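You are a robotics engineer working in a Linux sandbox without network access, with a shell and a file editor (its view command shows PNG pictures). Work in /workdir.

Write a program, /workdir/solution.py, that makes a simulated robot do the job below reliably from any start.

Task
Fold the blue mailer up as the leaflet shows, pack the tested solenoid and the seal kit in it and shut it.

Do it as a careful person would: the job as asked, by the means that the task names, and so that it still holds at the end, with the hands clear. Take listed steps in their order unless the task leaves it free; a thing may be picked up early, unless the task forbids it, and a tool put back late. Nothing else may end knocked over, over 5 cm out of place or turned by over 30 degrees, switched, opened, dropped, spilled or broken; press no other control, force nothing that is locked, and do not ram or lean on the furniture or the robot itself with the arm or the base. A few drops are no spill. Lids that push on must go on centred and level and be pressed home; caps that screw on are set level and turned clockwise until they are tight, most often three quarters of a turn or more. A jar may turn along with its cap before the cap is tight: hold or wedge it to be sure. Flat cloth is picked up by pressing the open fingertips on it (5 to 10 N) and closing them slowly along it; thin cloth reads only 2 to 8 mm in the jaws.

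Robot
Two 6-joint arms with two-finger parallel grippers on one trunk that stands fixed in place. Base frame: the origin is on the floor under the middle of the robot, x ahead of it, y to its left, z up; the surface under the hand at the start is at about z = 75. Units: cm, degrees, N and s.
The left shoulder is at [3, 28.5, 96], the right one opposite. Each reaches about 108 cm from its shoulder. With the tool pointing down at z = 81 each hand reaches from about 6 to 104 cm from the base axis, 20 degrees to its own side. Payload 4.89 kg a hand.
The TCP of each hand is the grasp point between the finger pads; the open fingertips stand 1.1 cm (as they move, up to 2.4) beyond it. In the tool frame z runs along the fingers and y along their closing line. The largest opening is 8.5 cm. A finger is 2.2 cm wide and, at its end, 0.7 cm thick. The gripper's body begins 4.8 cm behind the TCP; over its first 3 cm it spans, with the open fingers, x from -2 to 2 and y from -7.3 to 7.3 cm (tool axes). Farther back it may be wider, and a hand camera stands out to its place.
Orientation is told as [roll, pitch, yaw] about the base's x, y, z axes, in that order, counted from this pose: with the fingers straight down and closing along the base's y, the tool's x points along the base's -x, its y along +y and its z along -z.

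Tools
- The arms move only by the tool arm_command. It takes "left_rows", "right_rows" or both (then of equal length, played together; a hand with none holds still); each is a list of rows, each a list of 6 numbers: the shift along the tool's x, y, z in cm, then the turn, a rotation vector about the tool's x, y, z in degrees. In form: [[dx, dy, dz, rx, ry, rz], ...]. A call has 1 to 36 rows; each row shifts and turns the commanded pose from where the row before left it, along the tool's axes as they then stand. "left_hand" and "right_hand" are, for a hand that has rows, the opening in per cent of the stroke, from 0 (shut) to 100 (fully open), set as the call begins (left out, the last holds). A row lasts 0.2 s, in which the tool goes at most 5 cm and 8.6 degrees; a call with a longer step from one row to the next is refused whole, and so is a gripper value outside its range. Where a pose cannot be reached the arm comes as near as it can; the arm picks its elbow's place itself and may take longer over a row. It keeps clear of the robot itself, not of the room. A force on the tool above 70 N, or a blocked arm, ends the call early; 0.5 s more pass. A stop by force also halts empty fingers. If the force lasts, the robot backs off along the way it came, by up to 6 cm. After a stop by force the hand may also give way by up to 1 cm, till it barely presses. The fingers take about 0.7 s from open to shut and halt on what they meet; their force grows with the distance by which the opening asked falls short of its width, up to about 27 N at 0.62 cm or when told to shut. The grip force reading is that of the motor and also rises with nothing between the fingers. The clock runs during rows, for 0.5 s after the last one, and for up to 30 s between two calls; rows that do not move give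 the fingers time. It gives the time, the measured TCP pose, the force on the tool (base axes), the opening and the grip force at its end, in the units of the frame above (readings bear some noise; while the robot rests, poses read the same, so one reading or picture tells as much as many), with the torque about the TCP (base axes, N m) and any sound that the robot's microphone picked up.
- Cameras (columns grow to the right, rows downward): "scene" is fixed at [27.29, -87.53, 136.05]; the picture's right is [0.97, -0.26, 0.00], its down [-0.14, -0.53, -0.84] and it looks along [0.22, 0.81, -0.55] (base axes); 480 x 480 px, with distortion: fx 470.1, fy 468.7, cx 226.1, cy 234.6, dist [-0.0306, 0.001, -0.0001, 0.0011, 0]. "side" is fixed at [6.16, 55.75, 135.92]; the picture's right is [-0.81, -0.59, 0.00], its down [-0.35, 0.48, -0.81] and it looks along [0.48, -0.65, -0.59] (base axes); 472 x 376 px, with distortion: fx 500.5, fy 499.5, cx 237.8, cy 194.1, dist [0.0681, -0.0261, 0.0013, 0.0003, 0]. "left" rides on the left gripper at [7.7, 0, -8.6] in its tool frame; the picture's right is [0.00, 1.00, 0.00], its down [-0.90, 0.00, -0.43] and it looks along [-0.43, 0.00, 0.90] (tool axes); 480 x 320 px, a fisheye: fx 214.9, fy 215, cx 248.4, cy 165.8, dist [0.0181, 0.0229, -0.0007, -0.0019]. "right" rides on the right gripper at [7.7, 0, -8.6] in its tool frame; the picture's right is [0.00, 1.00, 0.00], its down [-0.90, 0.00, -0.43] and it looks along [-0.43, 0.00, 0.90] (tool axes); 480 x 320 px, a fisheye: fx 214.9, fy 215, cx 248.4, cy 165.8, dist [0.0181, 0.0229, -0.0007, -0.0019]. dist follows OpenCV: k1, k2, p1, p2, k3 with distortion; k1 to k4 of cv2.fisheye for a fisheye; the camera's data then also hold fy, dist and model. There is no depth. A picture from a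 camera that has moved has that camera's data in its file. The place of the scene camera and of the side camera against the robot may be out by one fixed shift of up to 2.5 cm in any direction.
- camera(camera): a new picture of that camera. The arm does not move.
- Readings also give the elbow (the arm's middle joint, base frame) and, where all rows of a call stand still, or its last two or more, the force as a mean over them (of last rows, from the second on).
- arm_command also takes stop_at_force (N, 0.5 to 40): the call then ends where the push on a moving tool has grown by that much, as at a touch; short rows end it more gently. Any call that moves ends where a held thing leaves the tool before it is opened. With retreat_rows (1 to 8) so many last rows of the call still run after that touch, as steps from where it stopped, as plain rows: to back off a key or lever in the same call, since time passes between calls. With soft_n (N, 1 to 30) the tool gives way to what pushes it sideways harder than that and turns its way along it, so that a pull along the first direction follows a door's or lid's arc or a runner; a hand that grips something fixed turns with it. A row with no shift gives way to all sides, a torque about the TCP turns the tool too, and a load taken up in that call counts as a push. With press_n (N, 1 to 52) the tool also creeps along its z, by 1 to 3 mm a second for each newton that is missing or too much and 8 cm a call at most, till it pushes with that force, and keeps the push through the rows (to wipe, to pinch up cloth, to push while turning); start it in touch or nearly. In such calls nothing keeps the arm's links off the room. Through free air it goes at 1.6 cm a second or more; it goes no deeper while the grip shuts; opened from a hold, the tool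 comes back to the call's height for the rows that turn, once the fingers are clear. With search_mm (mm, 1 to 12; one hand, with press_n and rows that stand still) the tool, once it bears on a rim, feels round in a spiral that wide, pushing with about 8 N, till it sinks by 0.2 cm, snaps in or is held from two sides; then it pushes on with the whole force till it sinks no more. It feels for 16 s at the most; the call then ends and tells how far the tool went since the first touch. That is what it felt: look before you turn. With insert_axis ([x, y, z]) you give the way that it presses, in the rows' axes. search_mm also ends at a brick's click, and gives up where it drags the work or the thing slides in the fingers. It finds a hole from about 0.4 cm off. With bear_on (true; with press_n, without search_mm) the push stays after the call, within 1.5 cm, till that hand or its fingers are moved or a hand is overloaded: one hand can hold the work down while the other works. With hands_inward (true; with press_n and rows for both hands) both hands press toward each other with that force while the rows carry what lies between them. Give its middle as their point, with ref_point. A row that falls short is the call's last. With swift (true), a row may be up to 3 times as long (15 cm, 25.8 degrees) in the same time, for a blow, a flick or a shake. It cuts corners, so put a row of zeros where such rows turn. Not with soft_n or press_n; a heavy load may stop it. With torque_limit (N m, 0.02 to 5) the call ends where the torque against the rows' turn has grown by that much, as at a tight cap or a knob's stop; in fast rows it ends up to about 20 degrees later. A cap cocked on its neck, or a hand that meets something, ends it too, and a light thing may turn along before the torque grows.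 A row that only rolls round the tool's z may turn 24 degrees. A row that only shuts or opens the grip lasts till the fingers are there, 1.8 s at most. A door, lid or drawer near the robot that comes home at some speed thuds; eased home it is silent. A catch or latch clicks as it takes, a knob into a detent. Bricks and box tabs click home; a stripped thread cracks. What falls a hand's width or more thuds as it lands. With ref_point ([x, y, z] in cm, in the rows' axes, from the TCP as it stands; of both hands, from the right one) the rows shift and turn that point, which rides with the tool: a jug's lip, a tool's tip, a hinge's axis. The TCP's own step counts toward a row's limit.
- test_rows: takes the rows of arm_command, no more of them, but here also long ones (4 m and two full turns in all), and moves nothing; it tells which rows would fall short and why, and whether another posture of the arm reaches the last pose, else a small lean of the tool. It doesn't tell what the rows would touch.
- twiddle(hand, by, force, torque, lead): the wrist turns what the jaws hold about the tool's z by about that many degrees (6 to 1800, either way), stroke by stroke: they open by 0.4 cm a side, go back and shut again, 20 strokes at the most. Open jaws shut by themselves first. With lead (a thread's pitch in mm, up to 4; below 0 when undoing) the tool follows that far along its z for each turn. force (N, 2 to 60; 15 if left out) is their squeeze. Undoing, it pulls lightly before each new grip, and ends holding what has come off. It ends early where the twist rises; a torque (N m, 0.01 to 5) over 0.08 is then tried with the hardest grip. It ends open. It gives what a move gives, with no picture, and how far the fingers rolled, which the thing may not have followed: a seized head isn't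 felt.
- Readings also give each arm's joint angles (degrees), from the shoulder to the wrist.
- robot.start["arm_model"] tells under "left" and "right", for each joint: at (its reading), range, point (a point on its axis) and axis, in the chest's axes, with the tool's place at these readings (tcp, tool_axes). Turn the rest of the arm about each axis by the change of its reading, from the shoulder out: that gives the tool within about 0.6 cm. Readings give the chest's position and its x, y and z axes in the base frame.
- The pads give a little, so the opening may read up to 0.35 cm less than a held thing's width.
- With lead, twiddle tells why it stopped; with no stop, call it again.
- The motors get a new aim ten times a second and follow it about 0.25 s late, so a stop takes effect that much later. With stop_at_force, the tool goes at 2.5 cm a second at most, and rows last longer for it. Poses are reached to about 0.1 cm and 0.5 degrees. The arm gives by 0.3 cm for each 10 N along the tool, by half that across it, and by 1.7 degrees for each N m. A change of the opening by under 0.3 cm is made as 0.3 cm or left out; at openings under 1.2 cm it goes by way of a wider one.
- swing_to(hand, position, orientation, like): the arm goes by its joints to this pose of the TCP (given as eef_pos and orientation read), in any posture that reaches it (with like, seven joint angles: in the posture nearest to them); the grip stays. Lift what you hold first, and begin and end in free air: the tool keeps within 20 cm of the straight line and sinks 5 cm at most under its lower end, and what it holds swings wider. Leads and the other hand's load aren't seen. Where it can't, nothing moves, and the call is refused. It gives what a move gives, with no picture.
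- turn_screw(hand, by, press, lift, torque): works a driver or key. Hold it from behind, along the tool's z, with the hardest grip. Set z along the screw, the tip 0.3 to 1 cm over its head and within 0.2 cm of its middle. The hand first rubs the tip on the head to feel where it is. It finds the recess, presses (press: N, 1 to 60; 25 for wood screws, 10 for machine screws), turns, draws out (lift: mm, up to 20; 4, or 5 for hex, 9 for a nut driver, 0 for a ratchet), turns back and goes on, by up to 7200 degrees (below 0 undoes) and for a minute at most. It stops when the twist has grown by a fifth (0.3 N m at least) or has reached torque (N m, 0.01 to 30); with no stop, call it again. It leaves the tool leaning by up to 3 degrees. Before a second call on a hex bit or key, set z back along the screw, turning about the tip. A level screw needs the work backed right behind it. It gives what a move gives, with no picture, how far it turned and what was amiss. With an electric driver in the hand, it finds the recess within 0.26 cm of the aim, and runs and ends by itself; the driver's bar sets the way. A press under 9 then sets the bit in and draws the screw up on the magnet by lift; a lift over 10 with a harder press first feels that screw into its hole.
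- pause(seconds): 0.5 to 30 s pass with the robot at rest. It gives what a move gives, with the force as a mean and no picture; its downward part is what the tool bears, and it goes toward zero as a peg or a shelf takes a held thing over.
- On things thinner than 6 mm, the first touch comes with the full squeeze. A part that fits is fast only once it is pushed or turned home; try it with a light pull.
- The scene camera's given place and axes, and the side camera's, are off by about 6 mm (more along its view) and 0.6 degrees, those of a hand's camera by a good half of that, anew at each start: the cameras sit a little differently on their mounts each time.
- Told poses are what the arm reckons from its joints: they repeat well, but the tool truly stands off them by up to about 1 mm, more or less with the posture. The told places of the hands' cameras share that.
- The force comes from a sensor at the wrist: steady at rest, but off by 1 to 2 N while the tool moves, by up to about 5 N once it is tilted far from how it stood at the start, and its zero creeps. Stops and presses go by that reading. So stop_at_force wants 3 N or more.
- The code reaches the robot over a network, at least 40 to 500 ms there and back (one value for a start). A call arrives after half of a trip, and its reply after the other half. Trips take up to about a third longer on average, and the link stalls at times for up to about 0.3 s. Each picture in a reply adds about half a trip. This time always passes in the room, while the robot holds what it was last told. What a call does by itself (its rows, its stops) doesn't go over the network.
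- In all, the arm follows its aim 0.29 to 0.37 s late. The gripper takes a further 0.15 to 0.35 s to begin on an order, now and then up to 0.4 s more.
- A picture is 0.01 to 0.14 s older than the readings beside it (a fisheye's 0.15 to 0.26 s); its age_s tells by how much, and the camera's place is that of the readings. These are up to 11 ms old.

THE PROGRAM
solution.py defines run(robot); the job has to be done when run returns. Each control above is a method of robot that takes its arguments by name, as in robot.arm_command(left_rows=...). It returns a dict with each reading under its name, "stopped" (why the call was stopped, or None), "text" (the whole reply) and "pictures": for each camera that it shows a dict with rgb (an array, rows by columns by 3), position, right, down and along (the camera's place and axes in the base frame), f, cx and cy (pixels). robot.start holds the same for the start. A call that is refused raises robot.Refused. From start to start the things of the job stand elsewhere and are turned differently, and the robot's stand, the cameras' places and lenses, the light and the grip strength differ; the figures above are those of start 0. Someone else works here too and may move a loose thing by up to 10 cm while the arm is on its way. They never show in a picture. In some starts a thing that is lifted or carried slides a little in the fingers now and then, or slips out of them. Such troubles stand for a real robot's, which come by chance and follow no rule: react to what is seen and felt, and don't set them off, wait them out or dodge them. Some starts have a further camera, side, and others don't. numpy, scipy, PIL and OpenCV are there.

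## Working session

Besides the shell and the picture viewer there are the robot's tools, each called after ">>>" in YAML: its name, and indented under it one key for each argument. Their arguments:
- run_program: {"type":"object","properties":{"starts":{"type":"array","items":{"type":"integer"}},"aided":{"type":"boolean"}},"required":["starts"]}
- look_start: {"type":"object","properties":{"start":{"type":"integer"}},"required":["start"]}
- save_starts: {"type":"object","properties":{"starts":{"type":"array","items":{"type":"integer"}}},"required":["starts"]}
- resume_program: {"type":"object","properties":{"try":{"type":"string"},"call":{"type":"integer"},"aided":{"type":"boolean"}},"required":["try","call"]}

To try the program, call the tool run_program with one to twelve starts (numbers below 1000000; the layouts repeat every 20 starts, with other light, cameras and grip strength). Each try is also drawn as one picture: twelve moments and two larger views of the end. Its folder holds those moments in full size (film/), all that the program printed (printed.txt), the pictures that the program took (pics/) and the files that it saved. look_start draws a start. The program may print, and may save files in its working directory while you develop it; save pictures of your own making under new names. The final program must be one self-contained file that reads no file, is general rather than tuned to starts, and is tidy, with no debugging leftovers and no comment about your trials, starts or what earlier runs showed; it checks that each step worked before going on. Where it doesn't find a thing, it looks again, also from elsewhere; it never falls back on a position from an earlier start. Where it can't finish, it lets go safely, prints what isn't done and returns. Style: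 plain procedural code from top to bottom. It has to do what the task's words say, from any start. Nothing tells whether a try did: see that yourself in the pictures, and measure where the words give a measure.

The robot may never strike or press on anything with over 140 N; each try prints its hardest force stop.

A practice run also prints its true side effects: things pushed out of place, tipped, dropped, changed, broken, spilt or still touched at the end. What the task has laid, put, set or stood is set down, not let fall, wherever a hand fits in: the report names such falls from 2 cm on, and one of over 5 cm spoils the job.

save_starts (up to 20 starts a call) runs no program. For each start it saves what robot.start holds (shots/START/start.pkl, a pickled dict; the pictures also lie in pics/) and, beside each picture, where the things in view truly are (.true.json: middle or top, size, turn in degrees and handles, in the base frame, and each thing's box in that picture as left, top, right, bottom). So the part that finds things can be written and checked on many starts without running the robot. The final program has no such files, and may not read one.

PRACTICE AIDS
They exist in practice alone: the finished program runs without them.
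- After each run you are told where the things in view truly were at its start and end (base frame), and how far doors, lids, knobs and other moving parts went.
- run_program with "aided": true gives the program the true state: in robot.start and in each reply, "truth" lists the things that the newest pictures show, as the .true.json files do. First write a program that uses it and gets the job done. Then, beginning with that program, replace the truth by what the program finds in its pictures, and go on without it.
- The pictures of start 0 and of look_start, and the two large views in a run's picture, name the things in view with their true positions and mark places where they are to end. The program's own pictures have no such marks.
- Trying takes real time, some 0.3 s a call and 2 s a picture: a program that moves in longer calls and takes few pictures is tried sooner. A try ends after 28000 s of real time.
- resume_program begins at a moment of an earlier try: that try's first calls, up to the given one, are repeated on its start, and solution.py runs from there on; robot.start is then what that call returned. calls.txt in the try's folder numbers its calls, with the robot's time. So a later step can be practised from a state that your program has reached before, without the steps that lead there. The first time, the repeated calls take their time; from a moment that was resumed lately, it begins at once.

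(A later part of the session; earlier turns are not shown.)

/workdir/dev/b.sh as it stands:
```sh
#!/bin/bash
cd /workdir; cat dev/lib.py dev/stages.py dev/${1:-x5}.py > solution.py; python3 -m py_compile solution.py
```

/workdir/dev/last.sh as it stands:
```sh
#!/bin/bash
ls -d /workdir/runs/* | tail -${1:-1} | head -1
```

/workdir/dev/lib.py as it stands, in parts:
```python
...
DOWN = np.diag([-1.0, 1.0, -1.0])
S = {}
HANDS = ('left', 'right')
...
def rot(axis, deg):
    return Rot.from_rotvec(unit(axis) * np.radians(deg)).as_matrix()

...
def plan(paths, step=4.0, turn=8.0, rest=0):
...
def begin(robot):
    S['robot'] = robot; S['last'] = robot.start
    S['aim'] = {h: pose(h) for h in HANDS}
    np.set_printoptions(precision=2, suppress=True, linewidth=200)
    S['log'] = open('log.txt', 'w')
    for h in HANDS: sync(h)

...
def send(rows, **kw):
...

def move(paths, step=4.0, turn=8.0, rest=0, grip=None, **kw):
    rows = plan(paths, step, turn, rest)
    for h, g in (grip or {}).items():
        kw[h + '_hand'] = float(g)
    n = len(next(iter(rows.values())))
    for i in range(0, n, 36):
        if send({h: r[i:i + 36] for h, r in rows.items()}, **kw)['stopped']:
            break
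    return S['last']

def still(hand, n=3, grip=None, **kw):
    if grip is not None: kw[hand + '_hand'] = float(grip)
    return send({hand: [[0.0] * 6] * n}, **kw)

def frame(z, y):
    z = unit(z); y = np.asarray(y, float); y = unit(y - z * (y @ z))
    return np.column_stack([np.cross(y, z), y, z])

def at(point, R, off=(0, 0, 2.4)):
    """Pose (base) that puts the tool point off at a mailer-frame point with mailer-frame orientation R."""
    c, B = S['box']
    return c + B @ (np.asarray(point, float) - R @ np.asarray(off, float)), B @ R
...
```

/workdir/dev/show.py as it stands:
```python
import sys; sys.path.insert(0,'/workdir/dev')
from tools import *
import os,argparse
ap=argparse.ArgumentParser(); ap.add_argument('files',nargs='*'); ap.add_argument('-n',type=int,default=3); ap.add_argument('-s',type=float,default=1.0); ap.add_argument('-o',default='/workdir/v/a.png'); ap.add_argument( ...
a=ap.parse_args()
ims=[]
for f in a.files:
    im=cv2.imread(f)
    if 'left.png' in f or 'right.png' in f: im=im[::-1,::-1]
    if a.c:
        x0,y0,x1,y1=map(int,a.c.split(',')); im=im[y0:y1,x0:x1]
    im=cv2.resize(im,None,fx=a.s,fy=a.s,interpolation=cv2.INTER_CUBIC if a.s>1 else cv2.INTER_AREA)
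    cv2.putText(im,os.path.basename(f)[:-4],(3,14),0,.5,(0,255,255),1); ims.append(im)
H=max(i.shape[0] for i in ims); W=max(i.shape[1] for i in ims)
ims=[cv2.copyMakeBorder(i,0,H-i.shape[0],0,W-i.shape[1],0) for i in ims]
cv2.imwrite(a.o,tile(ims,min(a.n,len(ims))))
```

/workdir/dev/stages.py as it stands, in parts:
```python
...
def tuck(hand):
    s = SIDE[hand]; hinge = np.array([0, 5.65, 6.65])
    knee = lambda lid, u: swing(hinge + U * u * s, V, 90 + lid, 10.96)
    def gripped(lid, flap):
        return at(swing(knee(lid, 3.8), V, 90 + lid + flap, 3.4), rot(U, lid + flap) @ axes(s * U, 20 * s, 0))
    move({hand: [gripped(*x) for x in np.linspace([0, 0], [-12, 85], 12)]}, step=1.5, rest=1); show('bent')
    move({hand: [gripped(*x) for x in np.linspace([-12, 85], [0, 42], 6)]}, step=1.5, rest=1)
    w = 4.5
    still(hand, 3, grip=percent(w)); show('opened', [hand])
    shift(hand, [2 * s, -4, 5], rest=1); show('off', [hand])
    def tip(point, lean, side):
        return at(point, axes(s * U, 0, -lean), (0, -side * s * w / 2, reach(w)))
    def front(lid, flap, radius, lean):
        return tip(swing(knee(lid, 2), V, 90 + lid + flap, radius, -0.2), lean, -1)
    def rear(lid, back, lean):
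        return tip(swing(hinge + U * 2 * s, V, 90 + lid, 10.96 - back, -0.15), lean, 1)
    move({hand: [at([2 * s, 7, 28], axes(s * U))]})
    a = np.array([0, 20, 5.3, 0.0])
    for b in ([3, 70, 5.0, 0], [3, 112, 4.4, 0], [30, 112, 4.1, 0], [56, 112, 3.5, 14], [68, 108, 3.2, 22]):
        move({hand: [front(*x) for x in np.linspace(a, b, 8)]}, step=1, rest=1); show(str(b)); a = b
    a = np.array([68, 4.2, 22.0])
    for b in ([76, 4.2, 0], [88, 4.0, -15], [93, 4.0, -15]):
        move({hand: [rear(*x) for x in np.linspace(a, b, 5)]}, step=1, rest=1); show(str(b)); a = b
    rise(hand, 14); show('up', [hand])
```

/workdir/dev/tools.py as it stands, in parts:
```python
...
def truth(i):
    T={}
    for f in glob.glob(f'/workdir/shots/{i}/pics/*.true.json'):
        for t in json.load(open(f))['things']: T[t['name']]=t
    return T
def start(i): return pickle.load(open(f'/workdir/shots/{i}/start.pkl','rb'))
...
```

View /workdir/v/a.png

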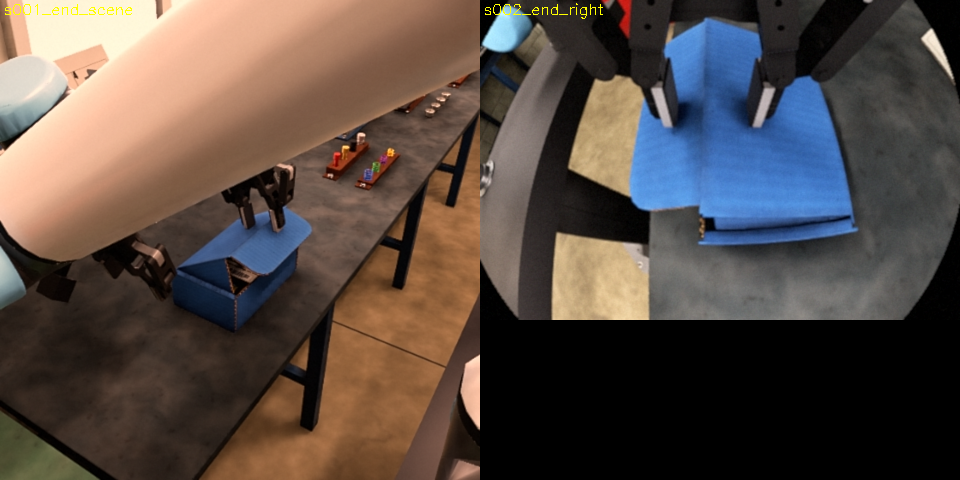

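```bash
cd /workdir; python3 - <<'EOF'
s=open('dev/lib.py').read()
old=s[s.index('def move('):s.index('def still(')]
new='''def move(paths, step=4.0, turn=8.0, rest=0, grip=None, **kw):
    for h, g in (grip or {}).items():
        kw[h + '_hand'] = float(g)
    while True:
        rows = plan(paths, step, turn, rest)
        paths = {}
        for h, rs in rows.items():
            p, R = S['aim'][h]; paths[h] = []
            for r in rs:
                p, R = p + R @ r[:3], R @ Rot.from_rotvec(np.radians(r[3:])).as_matrix()
                paths[h].append((p, R))
        n = len(next(iter(rows.values())))
        for i in range(0, n, 36):
            why = send({h: r[i:i + 36] for h, r in rows.items()}, **kw)['stopped']
            if why: break
        if not why or 'left the tool' not in why: return S['last']
        import re
        done = i + int(re.search(r'row (\\d+)', why).group(1)) if 'in row' in why else n
        paths = {h: p[min(done, n) - 1:] for h, p in paths.items()}

'''
s=s.replace(old,new); open('dev/lib.py','w').write(s)
s=open('dev/stages.py').read()
s=s.replace("[3, 112, 4.4, 0], [30, 112, 4.1, 0], [56, 112, 3.5, 14], [68, 108, 3.2, 22]","[3, 112, 4.4, 0], [30, 118, 4.4, 0], [54, 120, 3.9, 10], [62, 118, 3.6, 16],[70, 112, 3.2, 22]")
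s=s.replace("a = np.array([68, 4.2, 22.0])","a = np.array([70, 4.2, 22.0])")
open('dev/stages.py','w').write(s)
EOF
dev/b.sh x6
```

```text
(no output)
```

>>> resume_program:
  try: "035_start14"
  call: 273
  aided: true

```text
start 14: the program ran to its end; ended at 614 s after 29 calls; force stops 0; side effects: none; picture: runs/037_start14/film.png
truly, at the start (base frame, cm): blue mailer middle [53.2, -4.6, 75.1], turned -94.0 degrees; tested solenoid middle [44.4, 29.2, 76.2], turned -102.0 degrees; blue mailer inside top [53.6, -4.6, 75.3], turned -94.0 degrees; seal kit middle [63.7, -27.4, 75.9], turned 180.0 degrees; red spool middle [53.5, -45.1, 77.6], turned -90.0 degrees; gold spool middle [53.5, -49.7, 77.5], turned -90.0 degrees; blue mailer left inner wall middle [54.5, 15.1, 75.1], turned to 0.0 degrees (shut 90.0, open 0.0); black spool middle [53.5, -54.3, 77.4], turned -90.0 degrees; blue mailer left wall top middle [54.3, 11.5, 75.1], turned to 0.0 degrees (shut 90.0, open 0.0); blue mailer left outer wall middle [54.0, 8.0, 75.1], turned to -0.0 degrees (shut 90.0, open 0.0); blue spring middle [46.0, -45.1, 76.7], turned -90.0 degrees; blue mailer left front ear middle [45.2, 7.4, 75.1], turned to -0.0 degrees (shut 90.0, open 0.0); blue mailer right inner wall middle [52.0, -24.3, 75.1], turned to 0.0 degrees (shut 90.0, open 0.0); blue mailer left back ear middle [62.7, 6.3, 75.1], turned to 0.0 degrees (shut 90.0, open 0.0); silver spool middle [53.5, -58.9, 77.3], turned -90.0 degrees; green spring middle [46.0, -49.7, 76.6], turned -90.0 degrees
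truly, at the end (base frame, cm): blue mailer middle [50.3, 0.0, 75.1], turned -91.0 degrees; tested solenoid middle [50.7, 3.3, 76.5], turned -91.0 degrees; blue mailer inside top [50.7, 0.0, 75.3], turned -91.0 degrees; seal kit middle [50.6, -2.2, 76.2], turned 179.0 degrees; blue mailer lid middle [50.3, 0.0, 81.4], turned to 91.2 degrees (shut 90.0, open 0.0); blue mailer right wall top middle [50.1, -9.0, 81.6], turned to 92.9 degrees (shut 90.0, open 0.0); blue mailer front wall middle [44.6, 0.1, 78.4], turned to 89.2 degrees (shut 90.0, open 0.0); blue mailer tuck flap middle [44.9, 0.1, 78.3], turned to 88.4 degrees (shut 90.0, open 0.0); blue mailer right lid wing middle [50.3, -8.2, 79.0], turned to 89.7 degrees (shut 90.0, open 0.0); blue mailer right inner wall middle [50.1, -8.6, 78.4], turned to 86.5 degrees (shut 90.0, open 0.0); blue mailer right outer wall middle [50.1, -9.3, 78.4], turned to 89.6 degrees (shut 90.0, open 0.0); blue mailer left wall top middle [50.5, 9.1, 81.6], turned to 93.0 degrees (shut 90.0, open 0.0); blue mailer back wall middle [55.9, -0.1, 78.4], turned to 91.2 degrees (shut 90.0, open 0.0); blue mailer left lid wing middle [50.6, 8.2, 79.0], turned to 90.8 degrees (shut 90.0, open 0.0); blue mailer left inner wall middle [50.5, 8.7, 78.4], turned to 86.4 degrees (shut 90.0, open 0.0); blue mailer left outer wall middle [50.5, 9.4, 78.4], turned to 89.6 degrees (shut 90.0, open 0.0)
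truly, parts that move: blue mailer left inner wall turns from 90 (shut) to 0 (open) degrees: 0 at the start, 0 to 86.4 on the way, 86.4 at the end; blue mailer left wall top turns from 90 (shut) to 0 (open) degrees: 0 at the start, 0 to 93.1 on the way, 93 at the end; blue mailer left outer wall turns from 90 (shut) to 0 (open) degrees: -0 at the start, -0 to 90 on the way, 89.6 at the end; blue mailer left front ear turns from 90 (shut) to 0 (open) degrees: -0 at the start, -0 to -0 on the way, -0 at the end; blue mailer right inner wall turns from 90 (shut) to 0 (open) degrees: 0 at the start, 0 to 86.5 on the way, 86.5 at the end; blue mailer left back ear turns from 90 (shut) to 0 (open) degrees: 0 at the start, 0 to 0 on the way, 0 at the end; blue mailer left lid wing turns from 90 (shut) to 0 (open) degrees: 90.8 at the start, 90.8 to 90.8 on the way, 90.8 at the end; blue mailer tuck flap turns from 90 (shut) to 0 (open) degrees: -0 at the start, -0.1 to 119.9 on the way, 88.4 at the end
```

```bash
cd /workdir; cat $(dev/last.sh)/log.txt; tail -1 $(dev/last.sh)/calls.txt;  python3 dev/show.py -n 2 -s 1.0 $(dev/last.sh)/s00*.png
```

```text
#0 start | l -22.0,2.1,17.0 F0,-1,1 | r 21.3,5.7,33.0 F-0,-1,1 w2.99 || BW=90 FW=90 LIW=86 LLW=91 LOW=90 LWT=93 RIW=86 RLW=90 ROW=90 RWT=93 box [50.2, 0.1, 75.1] -91
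#4 held | l -9.7,0.0,5.6 F-0,-2,26 w7.07 ||
#8 grip | r 3.8,5.7,21.0 F-0,-1,1 w0.29 ||
#9 bent | l -9.7,0.1,5.6 F0,-2,26 w7.07 | r 3.8,4.6,18.6 F1,-6,8 w0.29 || BW=87 LID=-6 TF=82
#11 opened | r 3.9,3.3,20.3 F0,-2,3 w4.47 || BW=90 LID=1 TF=41
#12 off | r 5.7,-0.5,25.2 F-0,-1,3 w4.47 ||
#14 [3, 70, 5.0, 0] | l -9.7,0.1,5.6 F-1,-2,26 w7.12 | r 1.9,2.7,19.1 F1,0,2 w4.52 || LID=6 TF=64
#15 [3, 112, 4.4, 0] | l -9.7,0.1,5.6 F-1,-3,26 w7.12 | r 1.9,3.3,15.8 F1,-2,3 w4.52 || LID=4 TF=108
#16 [30, 118, 4.4, 0] | l -9.7,0.1,5.6 F-1,-2,25 w7.12 | r 1.9,0.0,12.6 F-0,1,6 w4.45 || LID=28 TF=117
#17 [54, 120, 3.9, 10] | l -9.7,0.1,5.6 F-1,-2,25 w7.12 | r 1.9,-1.5,9.8 F1,-2,8 w4.39 || LID=53 TF=120
#18 [62, 118, 3.6, 16] | l -9.7,0.1,5.6 F-1,-2,26 w7.12 | r 1.9,-1.9,8.8 F-0,1,5 w4.45 || LID=61
#19 [70, 112, 3.2, 22] | l -9.7,0.1,5.6 F-1,-3,26 w7.12 | r 1.9,-2.4,8.0 F-0,3,4 w4.45 || LID=68 TF=115
#20 [76, 4.2, 0] | l -9.7,0.1,5.6 F-1,-3,25 w7.12 | r 2.0,-3.0,8.3 F0,0,0 w4.6 || LID=74 TF=102
#21 [88, 4.0, -15] | l -9.7,0.1,5.6 F-1,-2,25 w7.12 | r 2.0,-3.6,7.5 F-0,-0,2 w4.6 || LID=87 TF=92
#22 [93, 4.0, -15] | l -9.7,0.1,5.6 F-1,-2,25 w7.12 | r 2.0,-3.5,6.9 F1,1,6 w4.63 || LID=91 TF=88
#23 up | r 2.0,-3.6,11.7 F0,-0,-1 w4.6 ||
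   !!STOP 24 stopped in row 6 (left hand): the held thing left the tool; the commanded pose is now the measured one [[-0.3, -0.2, 0.1], [-0.4, -0.2, -1.6]]
#27 end | l -21.6,0.0,14.8 F0,-1,0 w6.89 | r 2.0,-3.6,11.6 F-0,-0,-1 w4.6 ||
302 613.8 s camera
```

View /workdir/v/a.png

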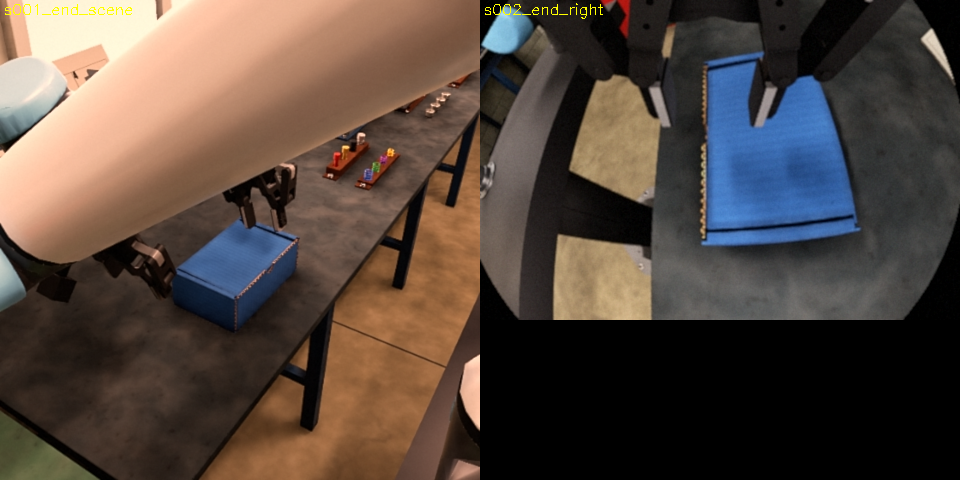

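```bash
cd /workdir; python3 - <<'EOF'
import sys; sys.path.insert(0,'dev')
from tools import *
names=set()
for i in range(20):
    T=truth(i); names|=set(n for n in T if 'blue mailer' not in n)
    m=T['blue mailer']; s=T.get('tested solenoid'); k=T.get('seal kit'); b=T.get('blue spring'); r=T.get('red spool')
    f=lambda t:'(%5.1f,%5.1f,%4.0f)'%(t['centre'][0],t['centre'][1],t['yaw']) if t else '-'
    st=start(i)
    print(i,'box',f(m),'sol',f(s),'kit',f(k),'spring',b and b['centre'][:2],'spool',r and r['centre'][:2], 'side' in st['pictures'], m['size'], np.round(st['left_eef_pos']), np.round(st['right_eef_pos']))
print(names)
EOF
```

```text
0 box ( 42.8, -8.4, -82) sol ( 38.9, 21.1, 161) kit ( 40.5,-40.0, -38) spring [41.0, -55.1] spool [48.5, -55.1] True [18.6, 11.3, 0.3] [ 61.  16. 102.] [ 63. -48. 106.]
1 box ( 59.9,  8.7, -64) sol ( 50.1, 40.1, 160) kit ( 54.6,-19.8, 130) spring [51.0, -35.1] spool [58.5, -35.1] True [18.6, 11.3, 0.3] [ 50.  38. 108.] [ 55. -10. 103.]
2 box ( 42.0,  6.9, -91) sol ( 53.3, 23.4, -97) kit ( 46.3,-26.9,  48) spring [36.0, -40.1] spool [43.5, -40.1] True [18.6, 11.3, 0.3] [59. 36. 99.] [ 63. -28.  98.]
3 box ( 65.9,  3.9,-140) sol ( 52.8, 23.9, -43) kit ( 53.2,-21.0,  94) spring [56.0, -40.1] spool [63.5, -40.1] True [18.6, 11.3, 0.3] [63. 33. 99.] [ 70. -25. 102.]
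4 box ( 63.1,  1.3,-111) sol ( 51.1, 36.8,  39) kit ( 74.8,-27.4,-106) spring [56.0, -40.1] spool [63.5, -40.1] True [18.6, 11.3, 0.3] [ 63.  29. 102.] [ 64. -27. 106.]
5 box ( 55.3,  3.8,-128) sol ( 60.0, 29.4, -53) kit ( 60.3,-28.2,-178) spring None spool None True [18.6, 11.3, 0.3] [ 61.  23. 103.] [ 69. -19. 100.]
6 box ( 56.8,  2.4,  23) sol ( 47.4, 38.1,-131) kit ( 73.4,-15.5, 167) spring [46.0, -40.1] spool [53.5, -40.1] True [18.6, 11.3, 0.3] [ 66.  44. 102.] [ 64. -25. 100.]
7 box ( 44.4, -5.0, -93) sol ( 46.8, 24.2, -30) kit ( 63.7,-37.6,-158) spring [41.0, -50.1] spool [48.5, -50.1] True [18.6, 11.3, 0.3] [ 54.  14. 105.] [ 62. -40. 108.]
8 box ( 43.7, -3.7, -97) sol ( 63.5, 21.4,   4) kit ( 53.6,-26.7,-128) spring [41.0, -45.1] spool [48.5, -45.1] True [18.6, 11.3, 0.3] [ 70.  21. 101.] [ 65. -37.  99.]
9 box ( 52.1, 13.4, -81) sol ( 64.6, 39.6,-103) kit ( 57.9,-23.3, 131) spring None spool None True [18.6, 11.3, 0.3] [53. 39. 99.] [ 62. -10. 104.]
10 box ( 64.1,  8.3,-157) sol ( 62.1, 34.4,  96) kit ( 63.5,-27.5,  26) spring None spool None True [18.6, 11.3, 0.3] [ 61.  31. 108.] [ 54. -14. 109.]
11 box ( 41.7,  7.2, -72) sol ( 42.5, 29.4, -61) kit ( 40.3,-23.7,  39) spring [36.0, -40.1] spool [43.5, -40.1] True [18.6, 11.3, 0.3] [ 58.  38. 109.] [ 53. -19. 108.]
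12 box ( 53.0,  2.7, -81) sol ( 42.3, 24.8,  -1) kit ( 47.6,-20.3,  96) spring None spool [53.5, -45.1] True [18.6, 11.3, 0.3] [ 58.  28. 108.] [ 70. -25. 101.]
13 box ( 59.3,  7.0, -75) sol ( 75.2, 30.2,  21) kit ( 64.9,-25.6,  33) spring [56.0, -35.1] spool [63.5, -35.1] True [18.6, 11.3, 0.3] [ 55.  31. 106.] [ 52. -21. 108.]
14 box ( 53.2, -4.6, -94) sol ( 44.4, 29.2,-102) kit ( 63.7,-27.4, 180) spring [46.0, -45.1] spool [53.5, -45.1] True [18.6, 11.3, 0.3] [ 54.  16. 104.] [ 66. -39.  98.]
15 box ( 63.0, -4.9,-113) sol ( 54.5, 20.7, 121) kit ( 73.2,-34.0,  95) spring None spool None True [18.6, 11.3, 0.3] [ 59.  19. 101.] [ 67. -29. 108.]
16 box ( 52.5,  1.9, -31) sol ( 47.0, 35.4,-128) kit ( 47.2,-20.0, 156) spring [46.0, -40.1] spool [53.5, -40.1] True [18.6, 11.3, 0.3] [68. 41. 99.] [ 60. -21. 102.]
17 box ( 56.6,-12.9,  68) sol ( 43.9, 19.9, -11) kit ( 33.1,-44.6,  66) spring None spool [43.5, -55.1] True [18.6, 11.3, 0.3] [ 64.   6. 101.] [ 64. -44. 106.]
18 box ( 65.7,  8.3, -55) sol ( 68.0, 36.2,-145) kit ( 59.3,-15.0, 112) spring [56.0, -35.1] spool [63.5, -35.1] True [18.6, 11.3, 0.3] [66. 41. 99.] [ 64. -15. 104.]
19 box ( 49.1, -4.4, 146) sol ( 52.2, 22.4,-106) kit ( 41.4,-38.7, -67) spring None spool [43.5, -50.1] True [18.6, 11.3, 0.3] [ 61.  21. 109.] [ 57. -27. 107.]
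{'red spool', 'blue spring', 'green spring', 'gold spool', 'seal kit', 'tested solenoid', 'leaflet', 'black spool', 'silver spool', 'purple spring'}
```

```bash
cd /workdir; cat > dev/x7.py <<'EOF'

def run(robot):
    begin(robot)
    def view(h, x, y, z, pitch=25.5, yaw=0):
        return (np.array([x, y, z]), rot(Z, yaw) @ rot(V, -pitch) @ DOWN)
    move({'left': [view('left', 58, 22, 108)], 'right': [view('right', 58, -22, 108)]}, rest=2)
    for h in HANDS: robot.camera(camera=h)
    robot.camera(camera='scene')
EOF
dev/b.sh x7
```

```text
(no output)
```

>>> run_program:
  starts: [21,37]
  aided: true

```text
start 21: the program ran to its end; ended at 4 s after 4 calls; force stops 0; side effects: none; picture: runs/038_start21/film.png
truly, at the start (base frame, cm): blue mailer middle [59.9, 8.7, 75.1], turned -64.0 degrees; tested solenoid middle [50.1, 40.2, 76.2], turned 160.0 degrees; blue mailer inside top [60.3, 8.9, 75.3], turned -64.0 degrees; seal kit middle [54.6, -19.7, 75.9], turned 130.0 degrees; blue mailer left lid wing middle [71.0, 26.0, 75.1], turned to 0.0 degrees (shut 90.0, open 0.0); blue mailer right front ear middle [57.2, -5.5, 75.1], turned to -0.0 degrees (shut 90.0, open 0.0); blue mailer left back ear middle [62.7, 22.9, 75.1], turned to 0.0 degrees (shut 90.0, open 0.0); blue mailer right wall top middle [67.1, -5.8, 75.1], turned to 0.0 degrees (shut 90.0, open 0.0); blue mailer right outer wall middle [65.5, -2.6, 75.1], turned to -0.0 degrees (shut 90.0, open 0.0); blue mailer right inner wall middle [68.7, -9.0, 75.1], turned to 0.0 degrees (shut 90.0, open 0.0); blue mailer front wall middle [52.0, 4.7, 75.1], turned to 0.0 degrees (shut 90.0, open 0.0); blue mailer lid middle [75.7, 16.5, 75.1], turned to -0.0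 degrees (shut 90.0, open 0.0); blue mailer left inner wall middle [51.2, 26.3, 75.1], turned to 0.0 degrees (shut 90.0, open 0.0); blue mailer left wall top middle [52.7, 23.2, 75.1], turned to 0.0 degrees (shut 90.0, open 0.0); blue mailer tuck flap middle [83.2, 20.3, 75.1], turned to -0.0 degrees (shut 90.0, open 0.0); blue mailer left outer wall middle [54.3, 20.0, 75.1], turned to -0.0 degrees (shut 90.0, open 0.0)
truly, at the end (base frame, cm): blue mailer middle [59.9, 8.7, 75.1], turned -64.0 degrees; tested solenoid middle [50.1, 40.2, 76.2], turned 160.0 degrees; blue mailer inside top [60.3, 8.9, 75.3], turned -64.0 degrees; seal kit middle [54.6, -19.7, 75.9], turned 130.0 degrees; red spool middle [58.5, -35.1, 77.6], turned -90.0 degrees; blue mailer left outer wall middle [54.3, 20.0, 75.1], turned to -0.0 degrees (shut 90.0, open 0.0); blue mailer left back ear middle [62.7, 22.9, 75.1], turned to 0.0 degrees (shut 90.0, open 0.0); blue mailer left wall top middle [52.7, 23.2, 75.1], turned to 0.0 degrees (shut 90.0, open 0.0); blue mailer left inner wall middle [51.2, 26.3, 75.1], turned to 0.0 degrees (shut 90.0, open 0.0); blue spring middle [51.0, -35.1, 76.7], turned -90.0 degrees; gold spool middle [58.5, -39.7, 77.5], turned -90.0 degrees; blue mailer left front ear middle [47.0, 15.1, 75.1], turned to -0.0 degrees (shut 90.0, open 0.0); blue mailer left lid wing middle [71.0, 26.0, 75.1], turned to 0.0 degrees (shut 90.0, open 0.0); blue mailer back wall middle [67.9, 12.7, 75.1], turned to -0.0 degrees (shut 90.0, open 0.0); green spring middle [51.0, -39.7, 76.6], turned -90.0 degrees; blue mailer right front ear middle [57.2, -5.5, 75.1], turned to -0.0 degrees (shut 90.0, open 0.0)
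truly, parts that move: blue mailer left lid wing turns from 90 (shut) to 0 (open) degrees: 0 at the start, 0 to 0 on the way, 0 at the end; blue mailer right front ear turns from 90 (shut) to 0 (open) degrees: -0 at the start, -0 to -0 on the way, -0 at the end; blue mailer left back ear turns from 90 (shut) to 0 (open) degrees: 0 at the start, 0 to 0 on the way, 0 at the end; blue mailer right wall top turns from 90 (shut) to 0 (open) degrees: 0 at the start, 0 to 0 on the way, 0 at the end; blue mailer right outer wall turns from 90 (shut) to 0 (open) degrees: -0 at the start, -0 to -0 on the way, -0 at the end; blue mailer right inner wall turns from 90 (shut) to 0 (open) degrees: 0 at the start, 0 to 0 on the way, 0 at the end; blue mailer front wall turns from 90 (shut) to 0 (open) degrees: 0 at the start, 0 to 0 on the way, 0 at the end; blue mailer lid turns from 90 (shut) to 0 (open) degrees: -0 at the start, -0 to -0 on the way, -0 at the end

start 37: the program ran to its end; ended at 3 s after 4 calls; force stops 0; side effects: none; picture: runs/038_start37/film.png
truly, at the start (base frame, cm): blue mailer middle [56.6, -12.9, 75.1], turned 68.0 degrees; tested solenoid middle [43.9, 19.9, 76.2], turned -11.0 degrees; blue mailer inside top [56.2, -12.8, 75.3], turned 68.0 degrees; seal kit middle [33.1, -44.6, 75.9], turned 66.0 degrees; blue mailer left inner wall middle [49.3, -31.2, 75.1], turned to 0.0 degrees (shut 90.0, open 0.0); red spool middle [43.5, -55.1, 77.6], turned -90.0 degrees; blue mailer left wall top middle [50.6, -28.0, 75.1], turned to 0.0 degrees (shut 90.0, open 0.0); blue mailer left outer wall middle [51.9, -24.6, 75.1], turned to -0.0 degrees (shut 90.0, open 0.0); blue mailer left front ear middle [60.5, -26.8,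 75.1], turned to -0.0 degrees (shut 90.0, open 0.0); gold spool middle [43.5, -59.7, 77.5], turned -90.0 degrees; blue mailer right back ear middle [52.7, 1.0, 75.1], turned to 0.0 degrees (shut 90.0, open 0.0); blue mailer right wall top middle [62.6, 2.1, 75.1], turned to 0.0 degrees (shut 90.0, open 0.0); blue mailer right inner wall middle [63.9, 5.4, 75.1], turned to 0.0 degrees (shut 90.0, open 0.0); blue mailer right outer wall middle [61.2, -1.2, 75.1], turned to -0.0 degrees (shut 90.0, open 0.0); blue spring middle [36.0, -55.1, 76.7], turned -90.0 degrees; blue mailer right lid wing middle [44.1, 3.5, 75.1], turned to 0.0 degrees (shut 90.0, open 0.0)
truly, at the end (base frame, cm): blue mailer middle [56.6, -12.9, 75.1], turned 68.0 degrees; tested solenoid middle [43.9, 19.9, 76.2], turned -11.0 degrees; blue mailer inside top [56.2, -12.8, 75.3], turned 68.0 degrees; seal kit middle [33.1, -44.6, 75.9], turned 66.0 degrees; blue mailer left front ear middle [60.5, -26.8, 75.1], turned to -0.0 degrees (shut 90.0, open 0.0); blue mailer left outer wall middle [51.9, -24.6, 75.1], turned to -0.0 degrees (shut 90.0, open 0.0); blue mailer front wall middle [64.8, -16.2, 75.1], turned to 0.0 degrees (shut 90.0, open 0.0); blue mailer left wall top middle [50.6, -28.0, 75.1], turned to 0.0 degrees (shut 90.0, open 0.0); leaflet middle [82.8, -15.9, 88.3], turned -94.0 degrees; blue mailer left inner wall middle [49.3, -31.2, 75.1], turned to 0.0 degrees (shut 90.0, open 0.0); blue mailer left back ear middle [44.2, -20.4, 75.1], turned to 0.0 degrees (shut 90.0, open 0.0); blue mailer back wall middle [48.3, -9.6, 75.1], turned to -0.0 degrees (shut 90.0, open 0.0); blue mailer right inner wall middle [63.9, 5.4, 75.1], turned to 0.0 degrees (shut 90.0, open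 0.0); blue mailer right front ear middle [69.0, -5.5, 75.1], turned to -0.0 degrees (shut 90.0, open 0.0); blue mailer right wall top middle [62.6, 2.1, 75.1], turned to 0.0 degrees (shut 90.0, open 0.0); blue mailer right outer wall middle [61.2, -1.2, 75.1], turned to -0.0 degrees (shut 90.0, open 0.0)
truly, parts that move: blue mailer left inner wall turns from 90 (shut) to 0 (open) degrees: 0 at the start, 0 to 0 on the way, 0 at the end; blue mailer left wall top turns from 90 (shut) to 0 (open) degrees: 0 at the start, 0 to 0 on the way, 0 at the end; blue mailer left outer wall turns from 90 (shut) to 0 (open) degrees: -0 at the start, -0 to -0 on the way, -0 at the end; blue mailer left front ear turns from 90 (shut) to 0 (open) degrees: -0 at the start, -0 to -0 on the way, -0 at the end; blue mailer right back ear turns from 90 (shut) to 0 (open) degrees: 0 at the start, 0 to 0 on the way, 0 at the end; blue mailer right wall top turns from 90 (shut) to 0 (open) degrees: 0 at the start, 0 to 0 on the way, 0 at the end; blue mailer right inner wall turns from 90 (shut) to 0 (open) degrees: 0 at the start, 0 to 0 on the way, 0 at the end; blue mailer right outer wall turns from 90 (shut) to 0 (open) degrees: -0 at the start, -0 to -0 on the way, -0 at the end
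```

```bash
cd /workdir; ls runs/038_start21/pics; python3 dev/show.py -n 2 -s 1.3 runs/038_start21/pics/00[23]*.png runs/038_start37/pics/00[23]*.png
```

```text
000_left.json
000_left.png
000_right.json
000_right.png
000_scene.json
000_scene.png
000_side.json
000_side.png
002_left.json
002_left.png
003_right.json
003_right.png
004_scene.json
004_scene.png
```

View /workdir/v/a.png

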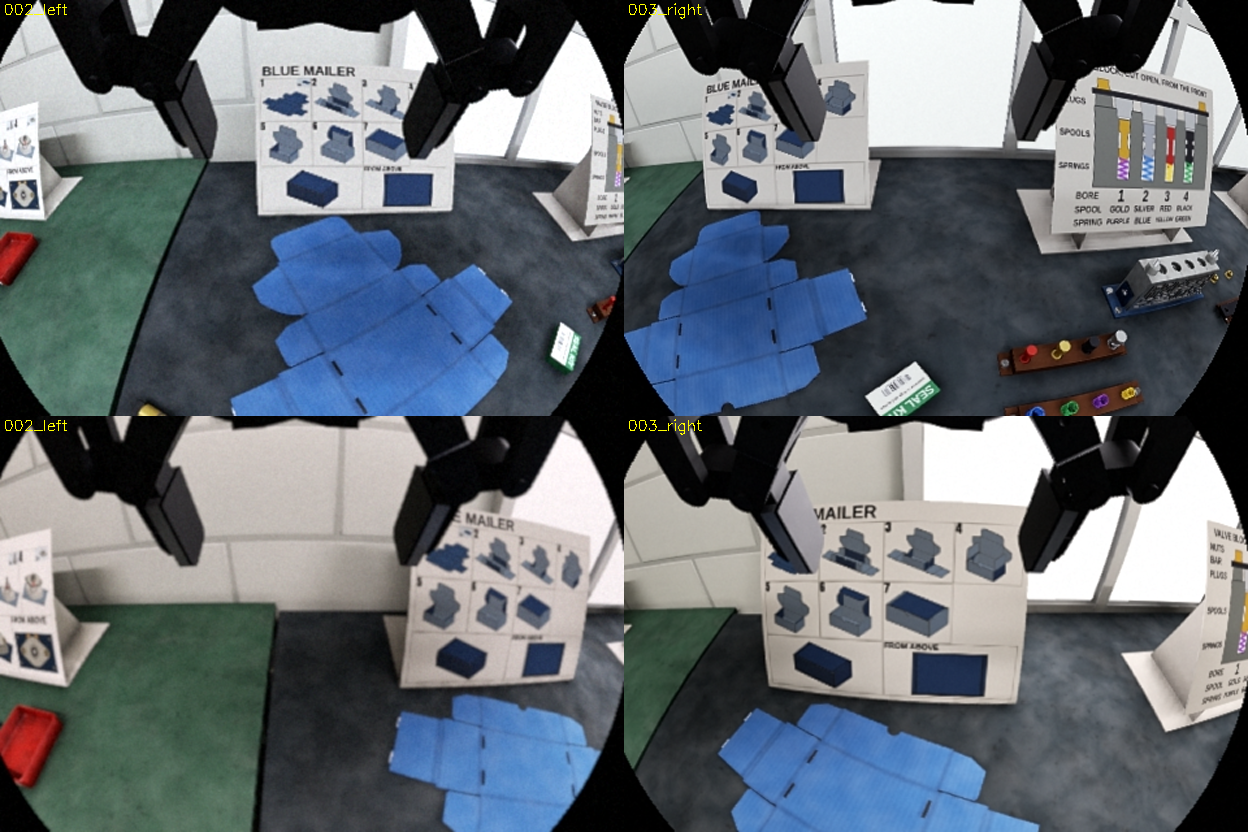

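```bash
cd /workdir; cat > dev/x7.py <<'EOF'

def run(robot):
    begin(robot)
    def view(x, y, z, pitch):
        return (np.array([x, y, z]), rot(V, pitch) @ DOWN)
    for x, pitch in ((62, -3), (52, 25)):
        move({'left': [view(x, 19, 108, pitch)], 'right': [view(x, -19, 108, pitch)]}, rest=2)
        for h in HANDS: robot.camera(camera=h)
EOF
dev/b.sh x7
```

```text
(no output)
```

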